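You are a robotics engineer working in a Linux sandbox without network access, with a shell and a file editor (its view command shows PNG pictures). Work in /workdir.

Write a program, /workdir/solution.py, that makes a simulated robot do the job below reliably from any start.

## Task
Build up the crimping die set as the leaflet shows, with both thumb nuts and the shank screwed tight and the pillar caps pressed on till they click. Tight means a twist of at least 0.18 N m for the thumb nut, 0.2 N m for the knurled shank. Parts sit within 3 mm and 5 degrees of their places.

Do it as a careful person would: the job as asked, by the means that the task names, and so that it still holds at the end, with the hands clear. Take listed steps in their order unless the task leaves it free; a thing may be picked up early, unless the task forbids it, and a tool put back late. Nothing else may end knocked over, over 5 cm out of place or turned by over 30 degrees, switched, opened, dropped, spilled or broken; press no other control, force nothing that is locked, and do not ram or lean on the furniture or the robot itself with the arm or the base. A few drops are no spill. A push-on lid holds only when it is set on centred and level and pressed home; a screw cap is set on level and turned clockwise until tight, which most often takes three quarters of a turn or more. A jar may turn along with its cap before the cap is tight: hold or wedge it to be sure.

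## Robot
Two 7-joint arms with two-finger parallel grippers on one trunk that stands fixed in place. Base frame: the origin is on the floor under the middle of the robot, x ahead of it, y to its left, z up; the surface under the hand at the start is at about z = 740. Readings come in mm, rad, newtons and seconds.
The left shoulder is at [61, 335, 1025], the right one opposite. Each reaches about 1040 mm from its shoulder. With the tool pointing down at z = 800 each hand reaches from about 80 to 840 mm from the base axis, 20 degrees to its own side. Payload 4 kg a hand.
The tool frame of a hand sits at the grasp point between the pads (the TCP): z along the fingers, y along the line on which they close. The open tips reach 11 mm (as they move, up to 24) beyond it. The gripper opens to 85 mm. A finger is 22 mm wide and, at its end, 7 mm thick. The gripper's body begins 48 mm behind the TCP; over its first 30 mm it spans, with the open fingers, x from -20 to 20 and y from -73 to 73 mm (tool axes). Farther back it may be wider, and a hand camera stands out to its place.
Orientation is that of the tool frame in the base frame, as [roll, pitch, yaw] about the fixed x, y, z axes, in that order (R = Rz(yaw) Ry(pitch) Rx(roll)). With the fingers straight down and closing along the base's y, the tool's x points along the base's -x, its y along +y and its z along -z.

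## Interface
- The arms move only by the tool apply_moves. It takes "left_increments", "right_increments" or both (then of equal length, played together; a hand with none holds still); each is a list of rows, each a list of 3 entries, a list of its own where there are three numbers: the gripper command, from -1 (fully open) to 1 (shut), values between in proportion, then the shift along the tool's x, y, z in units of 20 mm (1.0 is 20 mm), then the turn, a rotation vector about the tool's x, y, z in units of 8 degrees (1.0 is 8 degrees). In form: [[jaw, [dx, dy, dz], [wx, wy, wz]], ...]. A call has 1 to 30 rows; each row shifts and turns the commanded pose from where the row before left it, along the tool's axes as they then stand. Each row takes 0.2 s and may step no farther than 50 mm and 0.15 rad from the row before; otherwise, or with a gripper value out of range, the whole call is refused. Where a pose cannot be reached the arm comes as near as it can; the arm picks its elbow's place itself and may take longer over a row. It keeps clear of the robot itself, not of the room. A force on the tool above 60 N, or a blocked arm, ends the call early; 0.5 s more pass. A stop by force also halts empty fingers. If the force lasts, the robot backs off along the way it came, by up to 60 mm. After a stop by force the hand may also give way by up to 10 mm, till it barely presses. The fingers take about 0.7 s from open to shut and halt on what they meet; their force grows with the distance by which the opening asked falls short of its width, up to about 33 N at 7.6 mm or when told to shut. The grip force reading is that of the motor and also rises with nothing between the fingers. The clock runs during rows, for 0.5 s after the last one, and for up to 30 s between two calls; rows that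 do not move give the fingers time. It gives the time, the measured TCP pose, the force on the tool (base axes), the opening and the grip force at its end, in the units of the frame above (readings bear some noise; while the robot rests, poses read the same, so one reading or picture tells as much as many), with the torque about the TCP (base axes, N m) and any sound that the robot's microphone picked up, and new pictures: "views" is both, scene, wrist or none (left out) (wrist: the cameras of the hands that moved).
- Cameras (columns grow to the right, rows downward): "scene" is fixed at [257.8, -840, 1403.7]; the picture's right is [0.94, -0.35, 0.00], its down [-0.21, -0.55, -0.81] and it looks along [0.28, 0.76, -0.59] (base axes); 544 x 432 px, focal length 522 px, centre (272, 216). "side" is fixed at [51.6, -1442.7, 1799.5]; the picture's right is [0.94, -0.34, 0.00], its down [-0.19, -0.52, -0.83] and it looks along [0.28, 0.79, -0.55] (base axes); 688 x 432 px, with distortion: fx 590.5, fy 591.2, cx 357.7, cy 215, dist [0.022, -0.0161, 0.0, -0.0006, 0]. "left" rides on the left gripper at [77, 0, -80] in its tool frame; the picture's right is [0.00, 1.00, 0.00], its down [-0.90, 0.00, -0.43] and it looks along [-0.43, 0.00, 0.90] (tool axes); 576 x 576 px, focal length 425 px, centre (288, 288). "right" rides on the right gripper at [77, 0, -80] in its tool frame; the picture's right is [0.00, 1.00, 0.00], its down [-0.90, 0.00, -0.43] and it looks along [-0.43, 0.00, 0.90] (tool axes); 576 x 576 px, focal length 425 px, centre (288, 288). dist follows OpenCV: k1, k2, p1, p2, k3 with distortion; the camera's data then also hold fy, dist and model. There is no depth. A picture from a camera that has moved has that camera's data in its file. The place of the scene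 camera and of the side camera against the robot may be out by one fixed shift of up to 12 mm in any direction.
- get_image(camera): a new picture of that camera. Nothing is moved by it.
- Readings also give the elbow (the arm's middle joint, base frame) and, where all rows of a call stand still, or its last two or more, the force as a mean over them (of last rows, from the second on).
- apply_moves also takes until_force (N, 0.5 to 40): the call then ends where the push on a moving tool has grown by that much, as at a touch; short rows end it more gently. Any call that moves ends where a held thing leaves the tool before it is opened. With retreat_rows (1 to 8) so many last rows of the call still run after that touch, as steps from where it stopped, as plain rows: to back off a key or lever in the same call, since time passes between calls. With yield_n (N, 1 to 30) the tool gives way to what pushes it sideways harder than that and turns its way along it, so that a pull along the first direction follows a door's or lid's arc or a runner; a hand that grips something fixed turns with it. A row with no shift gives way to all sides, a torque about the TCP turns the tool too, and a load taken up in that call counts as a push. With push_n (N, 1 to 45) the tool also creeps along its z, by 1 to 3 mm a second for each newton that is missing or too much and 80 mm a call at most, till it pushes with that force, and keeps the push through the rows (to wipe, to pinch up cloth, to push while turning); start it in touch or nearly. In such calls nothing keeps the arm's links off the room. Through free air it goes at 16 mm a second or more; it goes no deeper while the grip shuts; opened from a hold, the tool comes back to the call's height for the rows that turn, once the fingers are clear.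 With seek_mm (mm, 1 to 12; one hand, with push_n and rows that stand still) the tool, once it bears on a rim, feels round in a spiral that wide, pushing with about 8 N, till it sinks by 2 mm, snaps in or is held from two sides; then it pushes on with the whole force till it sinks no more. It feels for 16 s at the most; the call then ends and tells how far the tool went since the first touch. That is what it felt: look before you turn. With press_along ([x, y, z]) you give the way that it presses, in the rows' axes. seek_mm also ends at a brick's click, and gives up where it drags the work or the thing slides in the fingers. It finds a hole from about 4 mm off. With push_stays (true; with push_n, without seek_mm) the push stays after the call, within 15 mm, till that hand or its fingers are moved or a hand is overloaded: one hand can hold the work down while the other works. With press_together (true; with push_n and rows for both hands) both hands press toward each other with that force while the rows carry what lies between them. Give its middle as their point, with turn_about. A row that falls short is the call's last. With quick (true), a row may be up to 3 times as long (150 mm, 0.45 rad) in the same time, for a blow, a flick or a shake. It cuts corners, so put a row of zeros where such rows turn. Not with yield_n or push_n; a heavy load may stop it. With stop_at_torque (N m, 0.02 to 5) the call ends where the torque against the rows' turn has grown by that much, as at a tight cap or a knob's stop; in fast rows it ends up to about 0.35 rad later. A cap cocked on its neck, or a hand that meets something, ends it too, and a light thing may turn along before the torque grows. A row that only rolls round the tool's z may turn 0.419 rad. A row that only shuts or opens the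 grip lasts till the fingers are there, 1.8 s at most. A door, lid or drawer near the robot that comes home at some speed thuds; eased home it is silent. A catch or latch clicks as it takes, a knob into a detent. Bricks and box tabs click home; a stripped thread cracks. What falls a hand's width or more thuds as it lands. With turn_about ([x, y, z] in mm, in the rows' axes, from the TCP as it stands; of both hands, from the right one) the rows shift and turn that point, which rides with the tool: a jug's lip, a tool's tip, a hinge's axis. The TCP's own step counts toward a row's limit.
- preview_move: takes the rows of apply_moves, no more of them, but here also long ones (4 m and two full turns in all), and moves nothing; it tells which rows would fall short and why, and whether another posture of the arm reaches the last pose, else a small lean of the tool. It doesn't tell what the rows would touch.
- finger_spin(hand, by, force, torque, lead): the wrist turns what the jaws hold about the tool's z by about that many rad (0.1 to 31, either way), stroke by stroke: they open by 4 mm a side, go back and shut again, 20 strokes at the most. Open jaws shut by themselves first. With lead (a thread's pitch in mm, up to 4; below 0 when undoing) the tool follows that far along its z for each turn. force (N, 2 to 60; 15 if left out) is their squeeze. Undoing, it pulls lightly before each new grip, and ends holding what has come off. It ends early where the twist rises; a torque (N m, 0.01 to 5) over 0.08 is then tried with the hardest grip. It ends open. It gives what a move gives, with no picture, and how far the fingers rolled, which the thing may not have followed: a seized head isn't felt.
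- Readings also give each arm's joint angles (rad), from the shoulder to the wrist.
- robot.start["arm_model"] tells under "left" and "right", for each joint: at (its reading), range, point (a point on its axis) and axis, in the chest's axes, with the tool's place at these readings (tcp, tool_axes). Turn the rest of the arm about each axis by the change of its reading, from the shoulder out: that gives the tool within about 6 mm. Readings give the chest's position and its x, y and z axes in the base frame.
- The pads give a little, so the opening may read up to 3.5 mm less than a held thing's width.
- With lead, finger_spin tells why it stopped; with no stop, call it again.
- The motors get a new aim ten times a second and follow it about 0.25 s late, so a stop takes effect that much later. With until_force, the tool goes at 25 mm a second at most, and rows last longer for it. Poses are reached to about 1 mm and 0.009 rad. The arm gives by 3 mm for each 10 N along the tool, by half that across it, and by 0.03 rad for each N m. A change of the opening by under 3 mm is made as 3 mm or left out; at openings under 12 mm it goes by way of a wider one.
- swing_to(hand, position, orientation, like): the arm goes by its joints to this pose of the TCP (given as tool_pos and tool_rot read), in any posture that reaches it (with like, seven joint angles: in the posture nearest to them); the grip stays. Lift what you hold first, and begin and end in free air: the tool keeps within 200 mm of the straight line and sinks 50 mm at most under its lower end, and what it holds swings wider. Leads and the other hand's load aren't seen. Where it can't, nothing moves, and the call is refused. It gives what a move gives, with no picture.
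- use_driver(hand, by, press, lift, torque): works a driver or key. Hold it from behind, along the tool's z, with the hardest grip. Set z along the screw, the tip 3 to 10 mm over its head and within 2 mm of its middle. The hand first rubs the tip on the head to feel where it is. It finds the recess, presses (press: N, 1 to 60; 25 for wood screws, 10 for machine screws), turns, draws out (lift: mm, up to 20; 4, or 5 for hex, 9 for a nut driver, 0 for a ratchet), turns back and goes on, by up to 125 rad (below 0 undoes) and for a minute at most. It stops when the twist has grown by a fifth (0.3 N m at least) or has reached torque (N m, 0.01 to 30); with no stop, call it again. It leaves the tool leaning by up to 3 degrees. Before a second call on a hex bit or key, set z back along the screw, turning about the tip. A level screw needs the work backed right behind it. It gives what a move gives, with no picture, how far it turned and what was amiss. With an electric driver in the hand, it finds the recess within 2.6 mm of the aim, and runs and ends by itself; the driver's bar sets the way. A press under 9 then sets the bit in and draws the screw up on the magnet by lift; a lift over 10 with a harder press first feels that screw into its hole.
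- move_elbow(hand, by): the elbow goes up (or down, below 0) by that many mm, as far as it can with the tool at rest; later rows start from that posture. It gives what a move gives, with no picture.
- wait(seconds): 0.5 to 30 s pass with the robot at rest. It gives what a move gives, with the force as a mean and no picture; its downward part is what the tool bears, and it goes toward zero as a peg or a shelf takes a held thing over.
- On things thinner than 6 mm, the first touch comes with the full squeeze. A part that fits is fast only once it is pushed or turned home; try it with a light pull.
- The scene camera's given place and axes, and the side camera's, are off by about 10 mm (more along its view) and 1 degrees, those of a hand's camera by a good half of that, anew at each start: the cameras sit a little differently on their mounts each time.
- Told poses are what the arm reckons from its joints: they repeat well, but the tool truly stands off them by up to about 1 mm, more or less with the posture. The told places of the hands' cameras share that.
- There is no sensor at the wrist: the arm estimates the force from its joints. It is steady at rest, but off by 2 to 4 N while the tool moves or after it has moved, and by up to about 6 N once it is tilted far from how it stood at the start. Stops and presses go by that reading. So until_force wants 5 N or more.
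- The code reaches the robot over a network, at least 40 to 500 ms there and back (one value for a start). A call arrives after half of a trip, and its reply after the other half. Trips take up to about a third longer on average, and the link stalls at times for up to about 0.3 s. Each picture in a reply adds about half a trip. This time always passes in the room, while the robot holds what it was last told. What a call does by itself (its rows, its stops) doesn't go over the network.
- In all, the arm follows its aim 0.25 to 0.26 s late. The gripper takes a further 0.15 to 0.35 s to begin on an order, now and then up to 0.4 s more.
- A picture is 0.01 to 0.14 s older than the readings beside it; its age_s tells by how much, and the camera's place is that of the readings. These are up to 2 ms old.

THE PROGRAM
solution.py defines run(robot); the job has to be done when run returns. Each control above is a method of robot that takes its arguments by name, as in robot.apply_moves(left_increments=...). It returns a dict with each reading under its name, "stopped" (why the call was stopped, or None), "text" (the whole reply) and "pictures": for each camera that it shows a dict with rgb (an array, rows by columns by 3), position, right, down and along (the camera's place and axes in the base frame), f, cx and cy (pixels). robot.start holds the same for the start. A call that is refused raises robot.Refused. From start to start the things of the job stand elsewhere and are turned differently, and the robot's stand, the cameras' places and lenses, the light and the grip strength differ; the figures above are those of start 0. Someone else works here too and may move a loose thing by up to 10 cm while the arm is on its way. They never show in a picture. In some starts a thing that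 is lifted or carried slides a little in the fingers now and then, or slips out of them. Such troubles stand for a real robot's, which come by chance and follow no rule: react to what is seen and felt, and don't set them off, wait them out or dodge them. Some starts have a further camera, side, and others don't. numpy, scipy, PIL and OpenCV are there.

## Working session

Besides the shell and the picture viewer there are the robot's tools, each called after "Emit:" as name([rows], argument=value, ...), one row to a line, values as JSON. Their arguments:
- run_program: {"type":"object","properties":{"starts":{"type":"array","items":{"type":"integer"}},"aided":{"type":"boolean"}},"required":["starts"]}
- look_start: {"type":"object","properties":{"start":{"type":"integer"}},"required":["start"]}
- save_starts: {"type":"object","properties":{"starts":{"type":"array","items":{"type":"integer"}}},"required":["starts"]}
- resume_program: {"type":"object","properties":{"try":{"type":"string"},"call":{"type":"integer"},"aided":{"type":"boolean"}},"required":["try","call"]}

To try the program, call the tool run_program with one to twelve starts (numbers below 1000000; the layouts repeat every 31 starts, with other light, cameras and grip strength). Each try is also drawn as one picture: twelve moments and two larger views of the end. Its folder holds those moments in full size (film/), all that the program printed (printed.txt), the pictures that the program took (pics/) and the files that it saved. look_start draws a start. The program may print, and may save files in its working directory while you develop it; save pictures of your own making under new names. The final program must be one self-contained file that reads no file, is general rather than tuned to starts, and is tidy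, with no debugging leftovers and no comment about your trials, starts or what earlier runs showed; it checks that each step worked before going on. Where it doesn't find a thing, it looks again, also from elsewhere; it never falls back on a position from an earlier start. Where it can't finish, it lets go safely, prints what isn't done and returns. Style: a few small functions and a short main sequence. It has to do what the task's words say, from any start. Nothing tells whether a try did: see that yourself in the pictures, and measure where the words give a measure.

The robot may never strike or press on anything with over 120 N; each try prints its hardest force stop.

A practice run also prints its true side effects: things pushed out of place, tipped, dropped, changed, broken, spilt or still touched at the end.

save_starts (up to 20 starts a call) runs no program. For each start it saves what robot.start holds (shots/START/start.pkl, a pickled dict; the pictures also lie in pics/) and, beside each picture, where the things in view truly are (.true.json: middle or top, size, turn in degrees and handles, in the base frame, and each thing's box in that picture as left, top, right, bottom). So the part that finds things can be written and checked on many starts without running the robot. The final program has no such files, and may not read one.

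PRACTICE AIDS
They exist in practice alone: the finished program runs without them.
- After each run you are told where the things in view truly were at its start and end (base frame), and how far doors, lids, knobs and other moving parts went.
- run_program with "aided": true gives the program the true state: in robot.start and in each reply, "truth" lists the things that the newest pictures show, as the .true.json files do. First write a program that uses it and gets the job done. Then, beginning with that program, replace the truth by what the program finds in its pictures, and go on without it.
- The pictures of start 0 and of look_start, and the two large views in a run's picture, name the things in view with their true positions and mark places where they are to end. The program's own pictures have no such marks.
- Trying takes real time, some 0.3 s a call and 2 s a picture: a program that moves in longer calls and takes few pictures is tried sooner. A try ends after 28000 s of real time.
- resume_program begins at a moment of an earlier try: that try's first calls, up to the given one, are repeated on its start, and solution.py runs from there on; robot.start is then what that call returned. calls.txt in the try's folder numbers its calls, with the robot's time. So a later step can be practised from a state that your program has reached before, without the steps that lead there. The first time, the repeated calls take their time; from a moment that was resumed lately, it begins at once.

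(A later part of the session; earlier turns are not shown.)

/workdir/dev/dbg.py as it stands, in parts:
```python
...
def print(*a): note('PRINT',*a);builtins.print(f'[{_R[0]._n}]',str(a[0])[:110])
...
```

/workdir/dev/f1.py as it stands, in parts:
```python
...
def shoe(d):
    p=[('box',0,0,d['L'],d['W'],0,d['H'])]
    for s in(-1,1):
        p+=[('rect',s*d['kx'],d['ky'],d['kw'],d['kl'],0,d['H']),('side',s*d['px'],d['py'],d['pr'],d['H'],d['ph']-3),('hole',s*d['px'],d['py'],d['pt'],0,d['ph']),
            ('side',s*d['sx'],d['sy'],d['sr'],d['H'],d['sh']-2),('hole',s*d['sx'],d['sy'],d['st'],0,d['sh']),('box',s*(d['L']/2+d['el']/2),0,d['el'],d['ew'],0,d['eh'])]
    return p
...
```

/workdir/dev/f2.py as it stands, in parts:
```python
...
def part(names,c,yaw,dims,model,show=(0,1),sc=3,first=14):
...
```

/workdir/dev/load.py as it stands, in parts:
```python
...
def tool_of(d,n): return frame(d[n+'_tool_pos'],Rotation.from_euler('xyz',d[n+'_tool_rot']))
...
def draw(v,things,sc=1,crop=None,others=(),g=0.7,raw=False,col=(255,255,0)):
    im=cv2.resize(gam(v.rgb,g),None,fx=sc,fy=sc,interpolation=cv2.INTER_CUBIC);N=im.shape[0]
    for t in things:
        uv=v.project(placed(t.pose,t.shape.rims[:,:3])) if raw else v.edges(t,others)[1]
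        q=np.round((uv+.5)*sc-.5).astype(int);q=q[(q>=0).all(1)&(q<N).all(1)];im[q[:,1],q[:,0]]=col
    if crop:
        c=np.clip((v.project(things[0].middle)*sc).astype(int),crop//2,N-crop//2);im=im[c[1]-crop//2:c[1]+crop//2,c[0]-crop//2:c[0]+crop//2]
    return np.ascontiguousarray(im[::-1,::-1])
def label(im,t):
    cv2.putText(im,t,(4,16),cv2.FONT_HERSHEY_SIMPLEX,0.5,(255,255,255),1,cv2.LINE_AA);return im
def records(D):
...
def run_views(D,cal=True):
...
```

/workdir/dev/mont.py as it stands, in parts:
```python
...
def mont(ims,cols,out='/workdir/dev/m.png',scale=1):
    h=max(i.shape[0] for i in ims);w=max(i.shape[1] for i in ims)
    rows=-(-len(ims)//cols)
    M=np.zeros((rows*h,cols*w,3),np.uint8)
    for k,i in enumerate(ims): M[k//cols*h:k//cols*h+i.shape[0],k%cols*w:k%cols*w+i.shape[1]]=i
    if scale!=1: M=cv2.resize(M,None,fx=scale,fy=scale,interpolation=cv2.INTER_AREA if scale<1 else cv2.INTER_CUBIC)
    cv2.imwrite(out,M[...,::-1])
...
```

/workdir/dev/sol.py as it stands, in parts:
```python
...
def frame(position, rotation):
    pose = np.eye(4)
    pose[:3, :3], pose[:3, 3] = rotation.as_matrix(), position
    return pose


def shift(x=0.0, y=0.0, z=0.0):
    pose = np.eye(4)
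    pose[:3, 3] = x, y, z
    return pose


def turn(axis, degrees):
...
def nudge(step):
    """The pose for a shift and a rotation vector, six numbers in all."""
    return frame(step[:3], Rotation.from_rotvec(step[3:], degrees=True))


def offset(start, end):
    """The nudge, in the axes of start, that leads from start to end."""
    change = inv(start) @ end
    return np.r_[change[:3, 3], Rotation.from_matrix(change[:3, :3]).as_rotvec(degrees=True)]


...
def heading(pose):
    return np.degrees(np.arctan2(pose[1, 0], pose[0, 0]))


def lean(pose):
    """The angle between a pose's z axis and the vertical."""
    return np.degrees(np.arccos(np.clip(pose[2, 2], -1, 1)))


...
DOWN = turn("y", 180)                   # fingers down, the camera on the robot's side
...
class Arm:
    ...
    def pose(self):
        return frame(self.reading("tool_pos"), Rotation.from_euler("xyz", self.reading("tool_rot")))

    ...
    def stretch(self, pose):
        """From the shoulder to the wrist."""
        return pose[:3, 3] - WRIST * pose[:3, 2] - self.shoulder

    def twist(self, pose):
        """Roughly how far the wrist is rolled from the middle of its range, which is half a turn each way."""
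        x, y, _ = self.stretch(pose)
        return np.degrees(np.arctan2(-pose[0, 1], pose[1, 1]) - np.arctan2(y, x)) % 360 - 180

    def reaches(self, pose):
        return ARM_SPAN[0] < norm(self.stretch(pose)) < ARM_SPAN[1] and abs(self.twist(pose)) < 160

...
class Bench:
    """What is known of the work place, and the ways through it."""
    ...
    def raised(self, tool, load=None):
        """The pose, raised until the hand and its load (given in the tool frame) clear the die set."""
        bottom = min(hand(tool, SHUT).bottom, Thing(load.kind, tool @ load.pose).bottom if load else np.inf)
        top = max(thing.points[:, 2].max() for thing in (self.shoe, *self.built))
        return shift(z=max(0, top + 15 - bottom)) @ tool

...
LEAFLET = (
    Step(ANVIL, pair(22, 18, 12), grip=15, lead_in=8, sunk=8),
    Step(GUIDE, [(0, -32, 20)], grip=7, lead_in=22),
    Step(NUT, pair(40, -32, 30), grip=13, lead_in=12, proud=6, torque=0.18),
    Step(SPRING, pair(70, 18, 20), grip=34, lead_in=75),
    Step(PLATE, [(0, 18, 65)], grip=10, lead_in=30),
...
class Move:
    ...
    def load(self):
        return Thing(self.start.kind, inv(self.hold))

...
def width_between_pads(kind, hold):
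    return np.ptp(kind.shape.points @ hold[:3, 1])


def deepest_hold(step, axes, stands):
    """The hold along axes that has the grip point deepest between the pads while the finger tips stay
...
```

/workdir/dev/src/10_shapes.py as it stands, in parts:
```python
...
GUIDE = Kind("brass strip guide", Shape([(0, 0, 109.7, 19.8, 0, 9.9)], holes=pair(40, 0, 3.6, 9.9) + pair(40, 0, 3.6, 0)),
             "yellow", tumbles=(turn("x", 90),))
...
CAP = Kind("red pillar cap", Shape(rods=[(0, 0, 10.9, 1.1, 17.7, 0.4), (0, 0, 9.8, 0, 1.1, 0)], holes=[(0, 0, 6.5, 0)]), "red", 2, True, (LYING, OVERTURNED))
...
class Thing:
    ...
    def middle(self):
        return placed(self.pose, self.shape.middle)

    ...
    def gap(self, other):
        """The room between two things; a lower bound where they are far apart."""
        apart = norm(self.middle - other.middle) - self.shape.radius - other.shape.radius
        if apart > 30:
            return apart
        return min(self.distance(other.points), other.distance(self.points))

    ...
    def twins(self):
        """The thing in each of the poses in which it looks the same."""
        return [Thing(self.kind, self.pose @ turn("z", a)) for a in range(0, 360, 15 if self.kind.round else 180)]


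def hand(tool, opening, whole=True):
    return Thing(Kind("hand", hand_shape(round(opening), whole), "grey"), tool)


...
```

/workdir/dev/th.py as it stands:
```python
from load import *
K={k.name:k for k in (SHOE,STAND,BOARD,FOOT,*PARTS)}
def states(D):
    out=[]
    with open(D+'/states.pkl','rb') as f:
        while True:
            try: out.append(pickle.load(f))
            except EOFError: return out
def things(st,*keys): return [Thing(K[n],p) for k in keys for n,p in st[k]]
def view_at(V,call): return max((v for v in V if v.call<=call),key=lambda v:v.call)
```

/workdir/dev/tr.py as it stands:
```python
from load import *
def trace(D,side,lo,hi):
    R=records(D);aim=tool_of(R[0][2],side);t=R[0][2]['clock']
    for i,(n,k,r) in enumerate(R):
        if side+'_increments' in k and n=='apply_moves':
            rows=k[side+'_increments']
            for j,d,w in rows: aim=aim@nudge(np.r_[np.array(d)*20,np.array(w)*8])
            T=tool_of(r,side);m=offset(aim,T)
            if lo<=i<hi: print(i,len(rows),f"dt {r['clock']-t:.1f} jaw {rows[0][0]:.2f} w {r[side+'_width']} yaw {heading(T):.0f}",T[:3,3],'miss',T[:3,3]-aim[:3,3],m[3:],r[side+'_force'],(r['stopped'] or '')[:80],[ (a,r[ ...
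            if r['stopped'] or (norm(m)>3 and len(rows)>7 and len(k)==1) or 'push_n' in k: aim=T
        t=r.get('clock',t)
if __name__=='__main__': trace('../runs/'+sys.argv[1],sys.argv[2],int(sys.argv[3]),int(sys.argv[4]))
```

```bash
cd /workdir/dev; sed -i 's/ or (norm(m)>3 and len(rows)>7 and len(k)==1)//' tr.py; python3 tr.py 017_start12 left 333 350 | cut -c1-150; python3 tr.py 017_start12 left 539 556 | cut -c1-150;  python3 tr.py 017_start6 left 250 276 | cut -c1-200
```

```text
333 1 dt 2.3 jaw 0.08 w 38.9 yaw -90 [ 419.4  400.3 1059.9] miss [-0.64  0.29 -0.09] [0.09 0.34 0.19] [1.5, -0.7, 0.3]  [('truth', [{'name': 'brass st
334 20 dt 4.7 jaw 0.08 w 38.9 yaw -0 [761.9 253.7 811.7] miss [-0.6  -0.37 -0.76] [ 0.09 -0.2  -0.1 ] [1.7, 0.0, 0.9]  [('truth', [{'name': 'brass str
335 2 dt 1.0 jaw 0.08 w 38.9 yaw -0 [764.  256.5 814. ] miss [-0.23 -0.07 -0.65] [-0.23 -0.2   0.01] [-0.6, 0.3, -0.2]  [('truth', [{'name': 'brass st
336 1 dt 0.8 jaw 0.08 w 38.9 yaw -0 [763.9 256.4 813.9] miss [-0.33 -0.17 -0.75] [-0.12 -0.2   0.01] [-0.6, 0.4, -0.1]  [('truth', [{'name': 'brass st
338 2 dt 1.1 jaw 0.08 w 38.9 yaw -0 [763.9 256.5 813.9] miss [-0.23  0.03 -0.75] [-0.12 -0.2   0.01] [-0.2, 0.4, -0.2]  [('truth', [{'name': 'brass st
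339 10 dt 2.7 jaw 0.08 w 38.9 yaw -0 [764.2 256.7 768.9] miss [-0.09  0.29 -0.75] [-0.23 -0.2   0.01] [-0.4, -0.2, 0.9]  [('truth', [{'name': 'brass s
340 1 dt 1.3 jaw 1.00 w 26.1 yaw -0 [764.2 256.6 769.4] miss [-0.09  0.19 -0.25] [-0.12 -0.2   0.01] [-0.4, -0.1, 0.9]  [('truth', [{'name': 'brass st
341 1 dt 0.9 jaw 1.00 w 26.1 yaw -0 [764.2 256.6 769.4] miss [-0.09  0.19 -0.25] [-0.23 -0.2   0.01] [-0.2, -0.2, 1.1]  [('truth', [{'name': 'brass st
343 21 dt 4.9 jaw 1.00 w 26.1 yaw -30 [586.3  11.4 825.7] miss [-0.13  0.33 -0.23] [-0.08 -0.04  0.21] [-0.5, 0.3, 0.0]  [('truth', [{'name': 'brass s
344 1 dt 0.8 jaw 1.00 w 26.1 yaw -30 [586.4  11.3 826.1] miss [-0.03  0.23  0.17] [-0.08 -0.04  0.21] [-0.3, 0.3, -0.2]  [('truth', [{'name': 'brass s
346 2 dt 1.3 jaw 1.00 w 26.1 yaw -30 [585.9  11.3 816.9] miss [-0.36  0.19 -0.03] [-0.08 -0.04  0.17] [1.2, 0.0, -0.1]  [('truth', [{'name': 'brass st
347 1 dt 0.8 jaw 1.00 w 26.1 yaw -30 [586.   11.3 817.1] miss [-0.26  0.19  0.17] [-0.08 -0.04  0.17] [1.2, -0.1, -0.1]  [('truth', [{'name': 'brass s
349 2 dt 1.2 jaw 1.00 w 26.1 yaw -30 [585.9  11.4 814.9] miss [-0.14  0.28 -0.03] [-0.08 -0.04  0.18] [1.4, 1.3, 1.2]  [('truth', [{'name': 'brass str
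539 1 dt 1.8 jaw -0.36 w 58.3 yaw -90 [ 420.1  400.3 1060. ] miss [-1.04 -3.82  0.97] [-0.06 -0.13 -0.53] [0.3, 1.2, -0.3]  [('truth', [{'name': 'bras
540 26 dt 5.8 jaw -0.36 w 58.3 yaw -134 [ 488.6 -160.6  805.6] miss [ 1.22 -1.84 -3.67] [-0.51 -0.33 -0.38] [0.3, 0.9, 1.0]  [('truth', [{'name': 'bra
541 2 dt 1.0 jaw -0.36 w 58.3 yaw -134 [ 490.3 -162.2  809. ] miss [ 1.43 -2.39 -3.57] [-0.72 -0.11 -0.35] [-0.3, 0.6, -0.3]  [('truth', [{'name': 'br
542 1 dt 0.8 jaw -0.36 w 58.3 yaw -134 [ 490.2 -162.2  808.8] miss [ 1.33 -2.39 -3.77] [-0.72 -0.11 -0.35] [-0.3, 0.7, -0.5]  [('truth', [{'name': 'br
544 2 dt 1.2 jaw -0.36 w 58.3 yaw -134 [ 490.3 -160.7  809.6] miss [ 0.87 -2.02 -2.96] [-0.72 -0.11 -0.28] [0.0, 1.3, 0.7]  [('truth', [{'name': 'bras
545 10 dt 2.6 jaw -0.36 w 58.3 yaw -134 [ 490.4 -160.8  764. ] miss [ 0.87 -1.65 -3.56] [-0.72 -0.11 -0.28] [-0.9, 1.0, 0.9]  [('truth', [{'name': 'br
546 1 dt 1.7 jaw 1.00 w 44.1 yaw -134 [ 490.5 -161.   764.3] miss [ 0.97 -1.85 -3.26] [-0.31 -0.34 -0.34] [-0.1, 2.0, -0.1]  [('truth', [{'name': 'bra
547 1 dt 0.8 jaw 1.00 w 44.1 yaw -134 [ 490.5 -161.   764.3] miss [ 0.97 -1.85 -3.26] [-0.31 -0.34 -0.34] [-0.8, 2.6, 0.4]  [('truth', [{'name': 'bras
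549 17 dt 4.2 jaw 1.00 w 44.1 yaw -90 [636.3  49.6 873. ] miss [ 0.72 -1.35 -2.12] [-0.24 -0.49 -0.21] [-1.3, -0.4, -1.1]  [('truth', [{'name': 'brass
550 1 dt 0.8 jaw 1.00 w 44.1 yaw -90 [636.2  49.4 873.2] miss [ 0.62 -1.55 -1.92] [-0.24 -0.49 -0.21] [-1.4, -0.6, -1.1]  [('truth', [{'name': 'brass 
552 2 dt 1.4 jaw 1.00 w 44.1 yaw -90 [635.7  49.6 864.3] miss [-0.04 -1.45 -1.82] [-0.24 -0.49 -0.24] [-0.4, 2.3, -3.0]  [('truth', [{'name': 'brass s
553 1 dt 0.8 jaw 1.00 w 44.1 yaw -90 [635.7  49.6 864.3] miss [-0.04 -1.45 -1.82] [-0.24 -0.49 -0.24] [-0.4, 2.5, -3.1]  [('truth', [{'name': 'brass s
555 2 dt 1.5 jaw 1.00 w 44.1 yaw -90 [635.9  49.5 861.8] miss [ 0.05 -1.53 -2.32] [-0.31 -0.49 -0.26] [-1.4, 1.9, -1.7]  [('truth', [{'name': 'brass s
250 16 dt 3.9 jaw -0.02 w 43.7 yaw -61 [675.7 390.3 819.1] miss [-0.02 -0.28  0.15] [ 0.09 -0.22  0.31] [1.4, -1.0, -0.5]  [('truth', [{'name': 'brass strip guide', 'centre': [709.0, 317.0, 745.0], 's
251 1 dt 0.8 jaw -0.02 w 43.7 yaw -61 [675.5 390.4 819. ] miss [-0.22 -0.18  0.05] [ 0.09 -0.22  0.31] [1.6, -0.7, -0.6]  [('truth', [{'name': 'brass strip guide', 'centre': [709.0, 317.0, 745.0], 'si
253 2 dt 1.3 jaw -0.02 w 43.7 yaw -61 [675.6 390.4 819.1] miss [-0.55 -0.43  0.15] [ 0.09 -0.22  0.19] [1.6, -0.7, -0.4]  [('truth', [{'name': 'brass strip guide', 'centre': [709.0, 317.0, 745.0], 'si
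254 10 dt 2.7 jaw -0.02 w 43.7 yaw -61 [676.1 391.  773.4] miss [-0.05  0.17 -0.55] [ 0.03 -0.22  0.19] [0.5, -0.3, 1.1]  [('truth', [{'name': 'brass strip guide', 'centre': [709.0, 317.0, 745.0], 'si
255 1 dt 1.4 jaw 1.00 w 30.0 yaw -61 [676.1 391.  774.1] miss [-0.05  0.17  0.15] [ 0.03 -0.22  0.19] [0.0, -0.4, 1.5]  [('truth', [{'name': 'brass strip guide', 'centre': [709.0, 317.0, 745.0], 'size
256 1 dt 0.9 jaw 1.00 w 30.0 yaw -61 [676.1 391.  774.1] miss [-0.05  0.17  0.15] [ 0.03 -0.22  0.19] [-0.1, -0.4, 1.4]  [('truth', [{'name': 'brass strip guide', 'centre': [709.0, 317.0, 745.0], 'siz
258 24 dt 5.7 jaw 1.00 w 30.0 yaw -90 [635.9  20.9 816. ] miss [ 1.76 -0.08  7.66] [ 0.35 -0.05  0.11] [-1.1, 1.9, 10.0]  [('truth', [{'name': 'brass strip guide', 'centre': [709.0, 317.0, 745.0], 'si
259 2 dt 1.1 jaw 1.00 w 30.4 yaw -90 [637.1  21.7 815. ] miss [ 4.35  0.19 14.56] [ 0.75  0.57 -0.22] [2.1, 1.2, 17.4]  [('truth', [{'name': 'brass strip guide', 'centre': [709.0, 317.0, 745.0], 'size
260 1 dt 0.8 jaw 1.00 w 30.4 yaw -90 [637.5  21.8 814.9] miss [ 4.75  0.29 14.46] [ 0.75  0.57 -0.22] [2.5, 1.2, 17.6]  [('truth', [{'name': 'brass strip guide', 'centre': [709.0, 317.0, 745.0], 'size
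262 2 dt 1.5 jaw 1.00 w 31.5 yaw -90 [640.9  21.6 808.1] miss [11.35  0.24 24.94] [ 1.81  0.7  -0.06] [7.1, 1.4, 27.8]  [('truth', [{'name': 'brass strip guide', 'centre': [709.0, 317.0, 745.0], 'size
263 2 dt 1.1 jaw 1.00 w 30.0 yaw -90 [629.8  13.6 805.5] miss [ 7.27 -7.59 32.48] [0.87 2.08 0.42] [0.8, -0.4, 38.1]  [('truth', [{'name': 'brass strip guide', 'centre': [709.0, 317.0, 745.0], 'size':
264 23 dt 5.2 jaw 1.00 w 29.6 yaw -61 [666.3 399.2 772.4] miss [ 0.47  0.37 -1.  ] [-0.01 -0.04  0.2 ] [-0.4, -1.2, -1.2]  [('truth', [{'name': 'brass strip guide', 'centre': [709.0, 317.0, 745.0], 's
265 2 dt 1.1 jaw 1.00 w 29.6 yaw -60 [675.3 391.  793.9] miss [-0.05  0.64  0.18] [ 0.23  0.03 -0.13] [-0.1, -1.1, -1.3]  [('truth', [{'name': 'brass strip guide', 'centre': [709.0, 317.0, 745.0], 'si
266 1 dt 0.9 jaw 1.00 w 29.6 yaw -60 [675.1 390.6 793.7] miss [-0.25  0.24 -0.02] [ 0.23  0.03 -0.13] [-0.2, -1.4, -1.6]  [('truth', [{'name': 'brass strip guide', 'centre': [709.0, 317.0, 745.0], 'si
268 5 dt 2.0 jaw 1.00 w 29.6 yaw -61 [680.4 381.2 784.1] miss [-0.01 -0.22 -0.02] [-0.01  0.03 -0.03] [-1.1, -1.2, -1.0]  [('truth', [{'name': 'brass strip guide', 'centre': [709.0, 317.0, 745.0], 'si
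269 7 dt 2.0 jaw 1.00 w 29.6 yaw -61 [680.6 381.4 774. ] miss [ 0.2  -0.06 -0.14] [-0.01  0.15 -0.03] [-1.7, -0.1, 0.1]  [('truth', [{'name': 'brass strip guide', 'centre': [709.0, 317.0, 745.0], 'siz
270 1 dt 1.3 jaw 0.12 w 37.6 yaw -61 [680.7 381.4 774.4] miss [ 0.3  -0.06  0.26] [-0.01  0.15 -0.03] [-1.5, -0.2, 1.0]  [('truth', [{'name': 'brass strip guide', 'centre': [709.0, 317.0, 745.0], 'siz
271 1 dt 0.8 jaw 0.12 w 37.6 yaw -61 [679.8 381.5 785.5] miss [-0.46  0.43  0.04] [ 0.06 -0.04  0.19] [0.1, -1.6, -2.8]  [('truth', [{'name': 'brass strip guide', 'centre': [709.0, 317.0, 745.0], 'siz
272 2 dt 1.1 jaw 0.12 w 37.6 yaw -61 [680.4 380.8 815.6] miss [ 0.21 -0.28  0.09] [ 0.06 -0.04  0.19] [0.0, -1.6, 0.8]  [('truth', [{'name': 'brass strip guide', 'centre': [709.0, 317.0, 745.0], 'size
273 1 dt 0.9 jaw 0.12 w 37.6 yaw -61 [680.  380.7 815.6] miss [-0.19 -0.38  0.09] [ 0.06 -0.04  0.19] [-0.2, -1.8, 0.5]  [('truth', [{'name': 'brass strip guide', 'centre': [709.0, 317.0, 745.0], 'siz
275 16 dt 4.1 jaw 0.12 w 37.6 yaw -90 [ 418.2  398.5 1060.7] miss [-1.1  -0.35 -0.09] [ 0.05  0.09 -0.02] [1.7, -1.2, -1.7]  [('truth', [{'name': 'brass strip guide', 'centre': [709.0, 317.0, 745.0], 
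```

```bash
cd /workdir/dev; cat > lg.sh <<'E'
# lg.sh run lo hi [width]
awk -F'[][]' -v lo=$2 -v hi=$3 '$2>=lo && $2<=hi' /workdir/runs/$1/log.txt | sed 's/  */ /g' | cut -c1-${4:-170}
E
sh lg.sh 017_start6 80 280 420; sh lg.sh 017_start3 630 705; sh lg.sh 017_start10 430 610 | grep -v -e hold -e sighted -e miss
```

```text
[85] SURVEY 36 s puncP[383, -258, 763] punch[527, -372, 763] backP[697, -433, 745] stand[723, -219, 755] cap[712, -41, 749] spring[740, 42, 762] cap[519, 30, 749] punch[476, -116, 763] spring[342, 373, 762] shank[406, 184, 756] nut[449, 241, 747] nut[539, 196, 747] guide[708, 317, 745] anvil[651, 218, 751] anvil[675, 391, 751] missing []
[86] == MOVE anvil[651, 218, 751] -> anvil[635, 22, 763] FIT left tilt 0 twist -3 -62 spare 14 cpu 0
[90] sighted [-0.49 -0.13 0.91] 0.82 w 43.7 0.1
[95] sighted [-0.05 0.07 -0.09] 0.68 w 30.0 35.8
[98] PRINT stopped in row 19 (left hand): the held thing left the tool; the commanded pose is now the measured one; looking again
[232] close looks [711.88 -40.53 748.85] 4
[245] close looks [995.13 -6.14 753.1 ] 4
[247] SURVEY 85 s puncP[384, -258, 763] punch[527, -372, 763] backP[696, -433, 745] stand[723, -219, 755] spring[740, 42, 762] cap[520, 29, 749] punch[476, -116, 763] spring[342, 373, 762] shank[407, 183, 756] nut[449, 241, 747] nut[539, 196, 747] guide[708, 317, 745] anvil[675, 391, 751] cap[713, -40, 749] missing ['grooved anvil']
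[248] == MOVE anvil[675, 391, 751] -> anvil[635, 22, 763] FIT left tilt 0 twist -66 -62 spare 14 cpu 0
[252] sighted [-0. -0.45 -0.12] 0.9 w 43.7 0.0
[257] sighted [ 0.29 -0.42 -0.34] 0.7 w 30.0 35.7
[258] miss 8.09
[259] miss 7.41
[261] hold [-0.63 -0.41 1.38 0.03 2.13 -0.09] 0.52 0.72 TRUE [-0.4 -0.1 1. ] tilt 4 30.4
[261] SLID
[262] miss 12.48
[263] miss 11.91
[264] miss 24.14
[267] hold [-0.77 -0.02 -4.9 -0.01 24.71 -0.08] 0.16 0.47 TRUE [-15.8 0.1 13.8] tilt 55 29.6
[267] SLID
[274] PRINT the grooved anvil is not where it was expected; looking again
[633] confirm [ 0.23 -0.64 0.58 0. -0.13 -0. ] 0.91
[636] == MOVE punch[672, 157, 763] -> punch[635, 122, 806] FIT left tilt 0 twist 16 125 spare 14 cpu 1
[642] PRINT the curling punch is not where it was expected; looking again
[694] close looks [672.21 156.54 762.96] 4
[696] SURVEY 14 s cap[593, -71, 749] stand[720, -118, 755] backP[587, -147, 745] punch[750, -153, 763] cap[431, -52, 749] shank[615, 254, 756] punch[673, 156, 763] missin
[697] == MOVE punch[673, 156, 763] -> punch[635, 122, 806] FIT left tilt 0 twist 16 125 spare 14 cpu 1
[703] PRINT the curling punch is not where it was expected; looking again
[431] == MOVE guide[421, 0, 745] -> guide[420, 0, 745] STAGE left tilt 0 twist 12 13 spare 14 cpu 0
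[437] PRINT the brass strip guide is not where it was expected; looking again
[489] close looks [486.57 30.75 744.94] 4
[491] SURVEY 35 s cap[553, -341, 749] cap[628, -253, 749] backP[566, -244, 745] puncP[650, -466, 763] punch[686, -300, 763] stand[772, -320, 755] spring[834, 91, 762] nut
[492] == MOVE guide[486, 31, 745] -> guide[420, 0, 745] STAGE left tilt 0 twist 0 13 spare 14 cpu 1
[515] == MOVE guide[420, -1, 745] -> guide[420, 0, 745] STAGE left tilt 0 twist 12 13 spare 14 cpu 0
[537] == MOVE guide[419, 0, 745] -> guide[420, 0, 745] STAGE left tilt 0 twist 12 13 spare 14 cpu 0
[559] == MOVE guide[419, 0, 745] -> guide[420, 0, 745] STAGE left tilt 0 twist 13 13 spare 14 cpu 1
[581] == MOVE guide[422, 0, 745] -> guide[420, 0, 745] STAGE left tilt 0 twist 12 13 spare 14 cpu 0
[601] PRINT the brass strip guide could not be brought within reach of its place; looking again
```

```bash
cd /workdir/dev; cat >> th.py <<'E'
class FakeRobot:
    Refused=Exception
    def __init__(s,start): s.start=start
def bench_at(D,call):
    R0=pickle.load(open(D+'/rec.pkl','rb'))[2];st=max((s for s in states(D) if s['n']<=call),key=lambda s:s['n'])
    b=Bench.__new__(Bench);b.arms=[Arm(FakeRobot(R0),n) for n in('right','left')]
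    for a in b.arms: a.mount_error=st['mount'][a.side];a.aim=a.rest;a.can_follow=lambda legs:True
    b.shoe=things(st,'shoe')[0];b.floor=b.shoe.pose[2,3];b.built=things(st,'built');b.loose=things(st,'loose');b.leaflet=things(st,'leaflet')
    return b
def brief(t): return f"{t.kind.name.split()[-1] if 'plate' not in t.kind.name else t.kind.name[:4]+'P'}{t.middle.round().astype(int).tolist()}"+(f'L{lean(t.pose):.0f}' if lean(t.pose)>3 else '')
sol.note=lambda *a:None
E
python3 - <<'E'
from th import *
# aim after swing_to
ea,eb=[],[]
for D in sorted(glob.glob('../runs/017*'))[:6]:
    R=records(D)
    for i,(n,k,r) in enumerate(R):
        if n=='swing_to':
            s=k['hand'];A=frame(k['position'],Rotation.from_euler('xyz',k['orientation']));B=tool_of(r,s)
            for n2,k2,r2 in R[i+1:]:
                if n2=='apply_moves' and s+'_increments' in k2:
                    for j,d,w in k2[s+'_increments']: M=nudge(np.r_[np.array(d)*20,np.array(w)*8]);A=A@M;B=B@M
                    if len(k2[s+'_increments'])>8:
                        ea.append(norm(offset(A,tool_of(r2,s))[:3]));eb.append(norm(offset(B,tool_of(r2,s))[:3]));break
print(np.percentile(ea,[50,90,100]),np.percentile(eb,[50,90,100]))
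E
grep -c 'preview no' ../runs/017*/log.txt; sh lg.sh 017_start8 840 852; sh lg.sh 017_start10 505 516; sh lg.sh 017_start17 135 143; sh lg.sh 017_start11 690 730
```

```text
[0.49 0.87 3.74] [1.09 2.36 3.82]
../runs/017_start1/log.txt:0
../runs/017_start10/log.txt:0
../runs/017_start11/log.txt:2
../runs/017_start12/log.txt:0
../runs/017_start14/log.txt:3
../runs/017_start15/log.txt:2
../runs/017_start17/log.txt:0
../runs/017_start20/log.txt:3
../runs/017_start3/log.txt:0
../runs/017_start5/log.txt:3
../runs/017_start6/log.txt:0
../runs/017_start8/log.txt:0
[842] press 20 [ 0.86 0.26 -1.36 -0.32 -0.23 0. ] stopped in row 9 (left hand): the force on the tool changed by as much as was asked; the commanded pose now lies on the 
[843] press 30 [ 0.81 0.06 -0.16 -0.32 -0.23 0. ] stopped in row 10 (left hand): the force on the tool changed by as much as was asked; the commanded pose now lies on the
[848] confirm [-0.2 -0.1 0.35 -0.03 -0. 0. ] 0.79
[850] PRINT no red pillar cap can be taken where it lies; looking again
[505] hold [ 0.2 -0.13 -0.5 0. 0.34 -0.04] 0.81 0.92 TRUE [-0.8 -0.4 -0.1] tilt 0 19.9
[512] sighted [-0.33 0.62 -0.14] 0.91 w 27.5 0.1
[515] == MOVE guide[420, -1, 745] -> guide[420, 0, 745] STAGE left tilt 0 twist 12 13 spare 14 cpu 0
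[135] hold [-0.63 -0.01 0.78 0. 0.38 0.02] 0.8 0.81 TRUE [-0.7 0.5 0.7] tilt 0 29.9
[140] confirm [-0.03 0.5 0.04 -0.08 0.06 -0.04] 0.91
[142] PRINT no brass strip guide can be taken where it lies; looking again
[695] close looks [585.3 274.88 753.21] 4
[697] SURVEY 20 s cap[662, -272, 749] stand[722, -269, 755] cap[668, -211, 749] shank[585, 275, 753]L90 missing []
[698] == MOVE shank[585, 275, 753]L90 -> shank[420, 0, 756] STAGE left tilt 45 twist 62 23 spare 14 cpu 1
[703] sighted [ 0. -0.09 -0. ] 0.74 w 40.5 0.0
[708] sighted [ 0. -2.93 0. ] 0.31 w 26.4 29.8
[712] hold [-0.01 -0.25 0.24 0. -0. 0. ] 0.62 0.67 TRUE [-0.3 1.5 0.3] tilt 174 26.4
[719] sighted [1.16 2.94 0. ] 0.65 w 36.7 0.0
[720] PRINT Stopped: it found no way there; nothing moved. Not done: knurled shank, red pillar cap, red pillar cap.
```

```bash
cd /workdir/dev; cat >> th.py <<'E'
def why(bench,arm,thing,hold,opening,others):
    tool=thing.pose@hold
    if not arm.reaches(tool): return f'reach {norm(arm.stretch(tool)):.0f}/{arm.twist(tool):.0f}'
    up=bench.raised(tool,Thing(thing.kind,inv(hold)))
    if not arm.reaches(up): return f'reachup {norm(arm.stretch(up)):.0f}'
    if hand(tool,opening).bottom<bench.floor+1: return 'floor'
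    g,o=min(((hand(tool,opening).gap(o),o.kind.name) for o in others))
    return f'{o.split()[-1]} {g:.1f}' if g<1 else 'OK'
def table(b,step,part,thing,sunk=0):
    for arm in b.arms:
      for tw in thing.twins()[::2 if thing.kind.round else 1]:
        row=[]
        for tilt in (-40,-20,-10,0,10,20,30,40):
            axes=DOWN@turn('y',tilt);hold=deepest_hold(step,axes,[(tw.pose,sunk)])
            row.append('nohold' if hold is None else why(b,arm,tw,hold,width_between_pads(part.kind,axes)+7,b.things(but=part)))
        print(arm.side,round(heading(tw.pose)),' | '.join(row))
E
python3 - <<'E'
from th import *
b=bench_at('../runs/017_start8',900);p=[t for t in b.loose if t.kind is CAP][0];print([brief(t) for t in b.loose],b.leaflet[0].pose[:3,3]);table(b,LEAFLET[-1],p,p)
b=bench_at('../runs/017_start10',515);p=[t for t in b.loose if t.kind is GUIDE][0];print([brief(t) for t in b.loose],b.shoe.pose[:3,3]);table(b,LEAFLET[1],p,Thing(GUIDE,b.shoe.pose@shift(0,-32,20)))
b=bench_at('../runs/017_start17',200);p=[t for t in b.loose if t.kind is GUIDE][0];print([brief(t) for t in b.loose],b.leaflet[0].pose[:3,3]);table(b,LEAFLET[1],p,p)
E
```

```text
['stand[722, -168, 755]', 'cap[715, 4, 749]'] [816.    73.   740.03]
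right 0 plate -18.2 | shank -10.0 | plate -9.9 | reach 737/153 | reach 787/155 | reach 836/156 | reach 881/158 | reach 925/159
right 30 reach 529/-176 | reach 626/-177 | reach 680/-177 | reach 737/-177 | reach 793/-177 | reach 846/-177 | reach 895/-178 | reach 942/-178
right 60 plate -18.0 | plate -16.7 | plate -10.6 | reach 737/-147 | reach 785/-149 | reach 831/-151 | reach 874/-153 | reach 916/-154
right 90 plate -12.9 | plate -8.2 | reachup 737 | reach 737/-117 | reach 764/-121 | reach 792/-124 | reach 820/-127 | reach 850/-130
right 120 reach 774/-72 | reach 750/-79 | reach 742/-83 | reach 737/-87 | reach 736/-91 | reach 738/-96 | reach 744/-99 | reach 754/-103
right 150 reach 866/-45 | reach 801/-50 | reach 769/-53 | reach 737/-57 | reachup 732 | shank -11.5 | shank -29.1 | shank -35.6
right 180 reach 925/-21 | reach 836/-24 | reach 787/-25 | reach 737/-27 | plate -3.8 | plate -11.8 | plate -10.3 | plate -18.2
right -150 reach 942/2 | reach 846/3 | reach 793/3 | reach 737/3 | plate -5.1 | plate -10.4 | plate -17.2 | plate -18.5
right -120 reach 916/26 | reach 831/29 | reach 785/31 | reach 737/33 | plate -10.6 | plate -16.7 | plate -16.7 | plate -18.0
right -90 reach 850/50 | reach 792/56 | reach 764/59 | reach 737/63 | reachup 737 | plate -8.2 | plate -13.8 | plate -12.9
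right -60 reach 754/77 | reach 738/84 | reach 736/89 | reach 737/93 | reach 742/97 | reach 750/101 | reach 760/105 | reach 774/108
right -30 shank -35.6 | plate -16.1 | reachup 732 | reach 737/123 | reach 769/127 | reach 801/130 | reach 833/132 | reach 866/135
left 0 plate -18.2 | shank -10.0 | plate -9.9 | reach 733/-154 | reach 784/-155 | reach 832/-157 | reach 878/-158 | reach 922/-159
left 30 plate -18.5 | plate -10.4 | reachup 728 | reach 733/-124 | reach 766/-127 | reach 798/-130 | reach 831/-133 | reach 864/-135
left 60 reach 748/-77 | reach 734/-85 | reach 732/-89 | reach 733/-94 | reach 739/-98 | reach 747/-102 | reach 758/-106 | reach 773/-109
left 90 reach 845/-51 | reach 788/-56 | reach 760/-60 | reach 733/-64 | reachup 734 | plate -8.9 | plate -13.4 | plate -14.8
left 120 reach 912/-26 | reach 826/-29 | reach 781/-31 | reach 733/-34 | plate -6.7 | plate -16.0 | plate -19.7 | plate -18.8
left 150 reach 939/-3 | reach 842/-3 | reach 789/-3 | reach 733/-4 | plate -3.8 | shank -11.5 | shank -29.1 | shank -35.6
left 180 reach 922/21 | reach 832/23 | reach 784/25 | reach 733/26 | plate -3.8 | plate -11.8 | plate -10.3 | plate -18.2
left -150 reach 864/45 | reach 798/50 | reach 766/53 | reach 733/56 | reachup 728 | plate -10.4 | plate -17.2 | plate -18.5
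left -120 reach 773/71 | reach 747/78 | reach 739/82 | reach 733/86 | reach 732/91 | reach 734/95 | reach 739/99 | reach 748/103
left -90 plate -14.8 | plate -8.9 | reachup 734 | reach 733/116 | reach 760/120 | reach 788/124 | reach 816/127 | reach 845/129
left -60 plate -18.8 | plate -16.0 | plate -6.7 | reach 733/146 | reach 781/149 | reach 826/151 | reach 870/152 | reach 912/154
left -30 reach 525/175 | reach 622/176 | reach 677/176 | reach 733/176 | reach 789/177 | reach 842/177 | reach 891/177 | reach 939/177
['cap[553, -341, 749]', 'cap[628, -253, 749]', 'backP[566, -244, 745]', 'puncP[650, -466, 763]', 'punch[686, -300, 763]', 'stand[772, -320, 755]', 'spring[834, 91, 762]', 'nut[562, -2, 747]', 'punch[609, -112, 763]', 'nut[528, 164, 747]', 'shank[685, 251, 756]', 'spring[806, 306, 762]', 'guide[420, -1, 745]'] [ 666.8  -100.68  739.99]
right -90 shoe -5.2 | punch -4.8 | punch -4.5 | punch -3.6 | punch -1.3 | punch -2.7 | punch -4.4 | shoe -5.2
right 90 shoe -5.2 | punch -2.7 | punch -1.3 | punch -3.6 | punch -4.5 | punch -4.8 | punch -4.7 | shoe -5.2
left -90 shoe -5.2 | punch -4.8 | punch -4.5 | reachup 736 | reach 752/130 | reach 788/133 | reach 824/136 | reach 857/138
left 90 reach 857/-42 | reach 788/-47 | reach 752/-50 | reachup 736 | punch -4.5 | punch -4.8 | punch -4.7 | shoe -5.2
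['cap[532, -429, 749]', 'cap[639, -275, 749]', 'stand[722, -270, 755]', 'puncP[425, -252, 763]', 'backP[785, -397, 745]', 'spring[723, 4, 763]', 'guide[771, -126, 745]', 'nut[576, 112, 748]', 'punch[714, -130, 763]', 'punch[438, -137, 763]', 'spring[515, 135, 763]', 'shank[578, 231, 756]', 'nut[515, 411, 748]'] [ 828.   -128.    740.05]
right -100 reach 851/51 | reach 793/57 | reach 765/60 | reach 741/64 | reachup 736 | punch -0.3 | punch -0.3 | punch -0.3
right 80 stand -10.0 | punch -0.3 | reachup 736 | reach 741/-116 | reach 765/-120 | reach 793/-123 | reach 823/-126 | reach 851/-129
left -100 reach 790/98 | reach 811/105 | reach 828/109 | reach 846/112 | reach 866/115 | reach 891/119 | reach 917/122 | reach 942/124
left 80 reach 942/-56 | reach 891/-61 | reach 866/-65 | reach 846/-68 | reach 828/-71 | reach 811/-75 | reach 798/-78 | reach 790/-82
```

```bash
cd /workdir/dev; cat >> th.py <<'E'
def show(items,cols=3,sc=0.75):
    ims=[];C={}
    for D,call in items:
        if D not in C: C[D]=run_views('../runs/'+D)
        v=view_at(C[D],call);ims.append(label(draw(v,[],sc),f'{D} {v.call}'))
    mont(ims,cols)
E
python3 - <<'E'
from th import *
show([('017_start3',642),('017_start3',119),('017_start14',186),('017_start6',261),('017_start11',703),('017_start11',708),('017_start11',686),('017_start11',689),('017_start11',692)])
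E
sh lg.sh 017_start3 112 215 | grep -v -e hold -e miss; sh lg.sh 017_start14 178 270 | grep -v -e hold -e miss
```

```text
[113] == MOVE anvil[830, 411, 751] -> anvil[380, -160, 751] STAGE left tilt 20 twist -24 -4 spare 14 cpu 2
[119] PRINT the grooved anvil is not where it was expected; looking again
[172] close looks [921.74 413.69 751.21] 4
[174] SURVEY 40 s cap[593, -70, 749] stand[720, -118, 755] backP[587, -147, 745] punch[750, -153, 763] cap[431, -52, 749] spring[517, 107, 762] guide[527, 16, 745] nut[55
[175] == MOVE anvil[922, 414, 751] -> anvil[380, -160, 751] STAGE left tilt 30 twist -18 -4 spare 14 cpu 3
[180] sighted [-0.43 -0.5 1.55] 0.84 w 33.2 0.1
[185] sighted [ 0.21 -0.08 -0. ] 0.86 w 20.0 40.7
[196] sighted [-0.24 -0.06 -0.27] 0.81 w 28.0 0.0
[199] == MOVE anvil[380, -160, 751] -> anvil[635, 78, 763] FIT left tilt 0 twist 87 114 spare 14 cpu 0
[204] sighted [0.22 0.37 0.24] 0.84 w 44.0 0.1
[209] sighted [ 0.81 -0.19 0.02] 0.75 w 30.0 41.1
[179] sighted [-0.12 0.45 0.02] 0.9 w 34.5 0.0
[186] PRINT the brass strip guide is not where it was expected; looking again
[238] close looks [479.46 73.94 744.94] 4
[251] close looks [736.9 282.91 755.94] 4
[253] SURVEY 30 s cap[521, -310, 749] stand[722, -270, 755] puncP[706, -419, 763] cap[748, -69, 749] spring[709, 7, 762] punch[703, -51, 763] backP[474, -22, 745] punch[4
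[254] == MOVE guide[480, 73, 745] -> guide[586, -51, 765] FIT left tilt 0 twist 38 -54 spare 14 cpu 0
[258] sighted [ 0.49 -0.26 -0. ] 0.86 w 33.6 0.0
[263] sighted [ 0.44 0.46 -0.05] 0.8 w 20.0 22.2
```

View /workdir/dev/m.png

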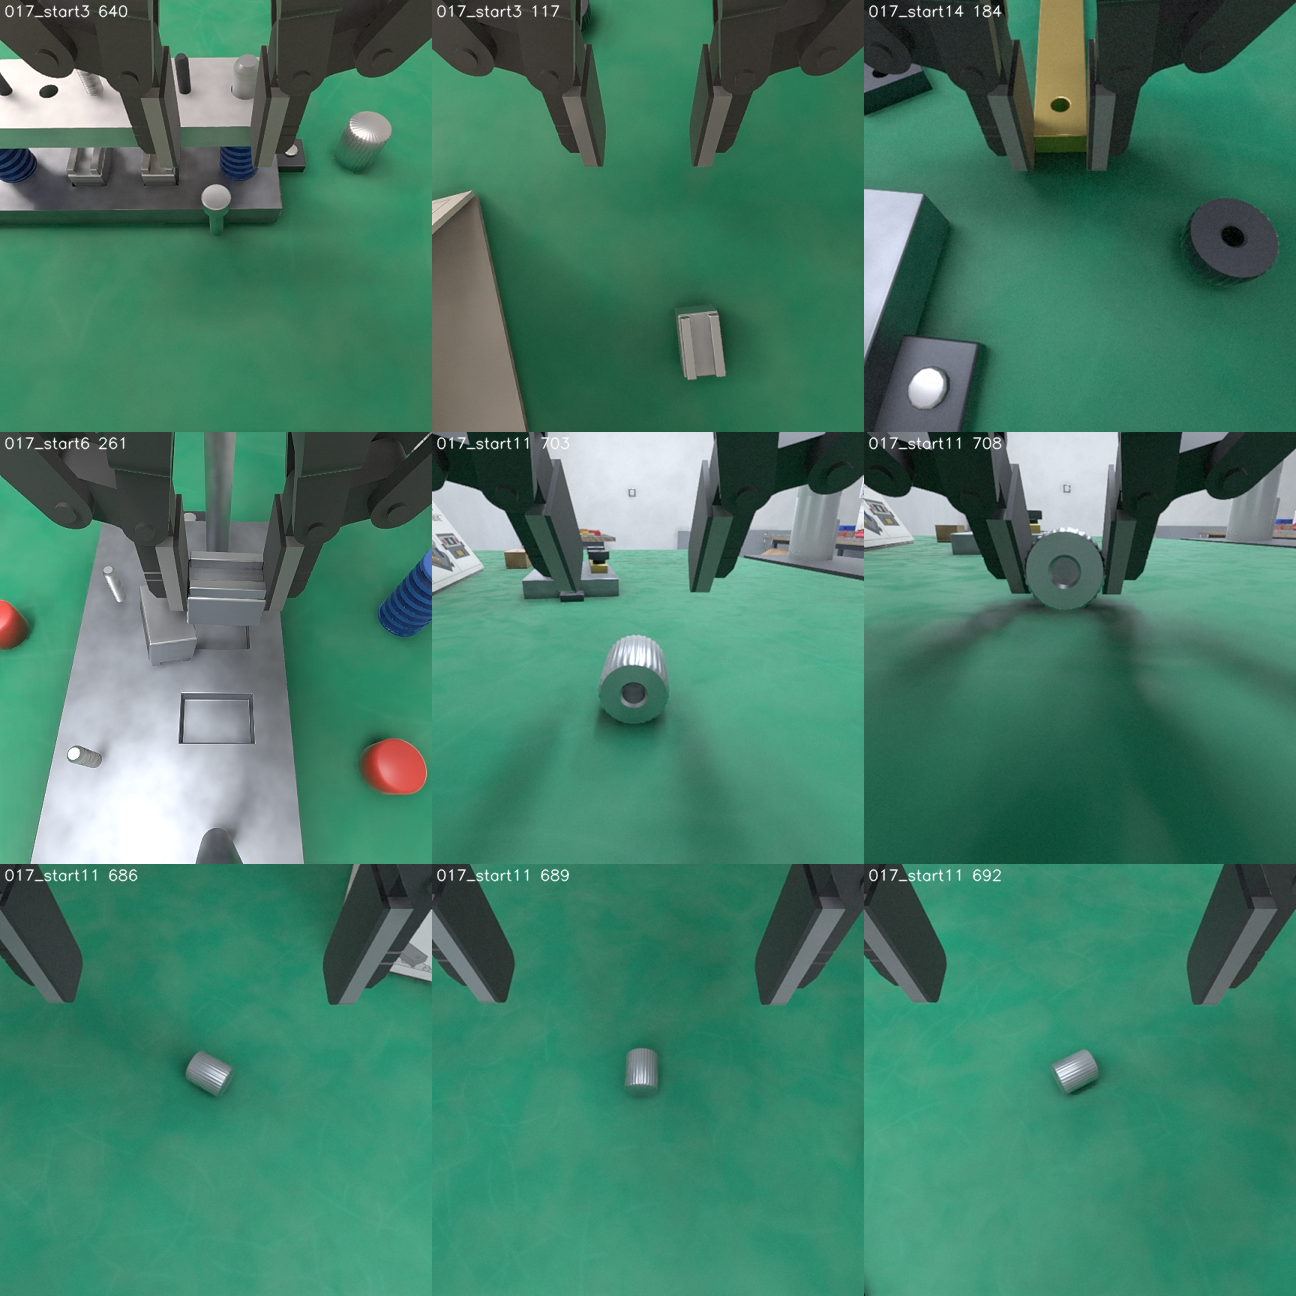

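```bash
cd /workdir/dev; sed -i "s/'pict','stopped'/'pict','stopped','truth'/" tr.py; python3 tr.py 017_start11 left 699 722 | cut -c1-130; python3 - <<'E'
from th import *
R=records('../runs/017_start11')
for j in (701,710,719,720):
    n,k,r=R[j];print(j,n,r.get('left_joint angles'),r.get('left_tool_pos'),r.get('left_elbow'))
print(R[0][2]['arm_model']['left']['range'])
E
tail -3 ../runs/017_start11/calls.txt | cut -c1-300; cat ts.py; python3 ts.py '017*' 2>&1 | cut -c1-200
```

```text
699 1 dt 2.6 jaw 0.06 w 40.5 yaw -90 [ 419.8  400.  1060.1] miss [-0.52 -0.11 -0.12] [-0.12 -0.   -0.08] [0.9, -0.4, 0.2]  
700 30 dt 6.6 jaw 0.06 w 40.5 yaw 79 [588.5 288.1 851.5] miss [ 0.5  -0.19  0.2 ] [0.16 0.08 0.18] [2.0, -0.3, 0.9]  
701 3 dt 1.3 jaw 0.06 w 40.5 yaw 79 [587.2 288.6 811.2] miss [-0.8   0.31 -0.64] [0.19 0.08 0.1 ] [0.8, -0.1, 2.3]  
702 1 dt 0.7 jaw 0.06 w 40.5 yaw 79 [587.4 288.5 811.6] miss [-0.6   0.21 -0.24] [0.21 0.2  0.18] [0.9, -0.1, 2.5]  
704 2 dt 1.1 jaw 0.06 w 40.5 yaw 79 [587.3 288.6 811.6] miss [-0.43  0.11 -0.24] [0.1  0.2  0.12] [1.3, 0.2, 1.6]  
705 10 dt 2.5 jaw 0.06 w 40.5 yaw 79 [587.8 288.4 766.8] miss [ 0.06 -0.09 -0.07] [0.07 0.08 0.08] [1.4, 0.0, 1.9]  
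706 1 dt 1.4 jaw 1.00 w 26.4 yaw 79 [587.6 288.4 766.7] miss [-0.14 -0.09 -0.17] [0.07 0.08 0.08] [1.1, 0.0, 2.0]  
707 1 dt 0.7 jaw 1.00 w 26.4 yaw 79 [587.6 288.4 766.7] miss [-0.14 -0.09 -0.17] [0.1  0.2  0.12] [1.1, 0.2, 1.9]  
709 30 dt 6.7 jaw 1.00 w 26.4 yaw -17 [420.8  30.3 897.2] miss [-1.72  0.84 -1.48] [-0.11 -0.04  0.14] [1.4, 0.9, -0.3]  
710 9 dt 2.4 jaw 1.00 w 26.4 yaw -25 [406.9   7.5 787.9] miss [-1.29  0.61 -1.76] [-0.06  0.03  0.3 ] [0.1, -0.4, 0.5]  
711 1 dt 0.8 jaw 1.00 w 26.4 yaw -25 [406.9   7.3 788.3] miss [-1.29  0.41 -1.36] [-0.18  0.03  0.3 ] [0.1, -0.5, 0.5]  
713 2 dt 1.0 jaw 1.00 w 26.4 yaw -25 [407.    7.4 776.9] miss [-1.22  0.55 -0.68] [-0.14  0.04  0.26] [1.1, 0.0, -0.3]  
714 7 dt 2.1 jaw 1.00 w 26.4 yaw -25 [407.    7.6 771. ] miss [-1.18  0.75  3.44] [-0.18  0.03  0.3 ] [1.4, 1.2, 2.8] stopped in r
715 1 dt 1.2 jaw 0.14 w 36.7 yaw -25 [407.    7.6 771. ] miss [0. 0. 0.] [ 0.  0. -0.] [1.7, 1.2, 2.3]  
716 1 dt 0.7 jaw 0.14 w 36.7 yaw -25 [405.6   8.8 780.5] miss [-0.01  0.27 -0.5 ] [ 0.35 -0.03 -0.36] [-0.4, -0.2, 0.7]  
717 2 dt 1.0 jaw 0.14 w 36.7 yaw -25 [406.    8.2 811. ] miss [ 0.45 -0.31  0.01] [ 0.24 -0.03 -0.36] [-0.4, 0.1, 0.3]  
718 1 dt 0.7 jaw 0.14 w 36.7 yaw -25 [406.1   8.5 810.7] miss [ 0.55 -0.01 -0.29] [ 0.24 -0.03 -0.36] [-0.4, 0.0, 0.3]  
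720 21 dt 6.6 jaw 0.14 w 36.7 yaw -90 [ 419.9  400.9 1060.4] miss [-1.07  0.33  0.08] [-0.2   0.04 -0.23] [0.1, -1.4, 0.7]  
701 apply_moves [-0.131, 1.049, 0.33, 1.276, -0.92, 1.485, -0.606] [587.2, 288.6, 811.2] [422.1, 383.3, 1232.8]
710 apply_moves [1.199, 0.857, 0.48, 2.501, 0.103, -0.927, -0.621] [406.9, 7.5, 787.9] [182.0, 34.0, 1297.9]
719 get_image None None None
720 apply_moves [0.264, 0.148, 0.541, 1.669, 3.063, -1.347, -1.276] [419.9, 400.9, 1060.4] [125.1, 319.0, 1440.0]
[[-3.05433, 3.05433], [-2.19911, 2.19911], [-3.05433, 3.05433], [0.03491, 2.53073], [-3.05433, 3.05433], [-2.04204, 2.04204], [-3.05433, 3.05433]]
718 1233.5 s apply_moves
719 1233.6 s get_image
720 1240.1 s apply_moves
from load import *
for D in sorted(glob.glob('../runs/'+sys.argv[1])):
    R=records(D);last={};t=0
    for i,(n,k,r) in enumerate(R):
        for s in('left','right'):
            if n=='apply_moves' and s+'_increments' in k and 'left the tool' in (r['stopped'] or '') and r.get('heard')!='snap':
                a=np.array(last[s]);print(D[8:],i,s,'from',a.round(),'by',(r[s+'_tool_pos']-a).round(),f"dt {r['clock']-t:.1f}",r['stopped'][11:17],'of',len(k[s+'_increments']),'w',lw[s],'->',r[s+'_width'],r.get('heard',''))
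        if 'clock' in r: t=r['clock'];last={s:r[s+'_tool_pos'] for s in('left','right')};lw={s:r[s+'_width'] for s in('left','right')}
017_start1 486 left from [479. 208. 790.] by [ 40. -22. 110.] dt 2.3 row 8  of 14 w 25.0 -> 0.0 thud
017_start10 96 right from [444. -45. 775.] by [ 29.  -5. 112.] dt 2.5 row 9  of 30 w 30.0 -> 0.0 thud
017_start10 285 left from [421.  -0. 767.] by [ 1. -1. 57.] dt 1.4 row 4  of 13 w 19.9 -> 0.0 
017_start10 352 left from [421.   0. 766.] by [-1. -0. 97.] dt 2.0 row 6  of 13 w 19.9 -> 0.0 
017_start11 641 left from [589. 302. 777.] by [ 1.  0. 73.] dt 1.4 row 5  of 21 w 26.8 -> 0.0 
017_start20 504 right from [721.  12. 789.] by [ 0. -1. 73.] dt 2.4 row 5  of 14 w 24.8 -> 0.0 
017_start6 96 left from [651. 218. 774.] by [ -16. -196.   67.] dt 4.6 row 19 of 21 w 30.0 -> 0.0 
```

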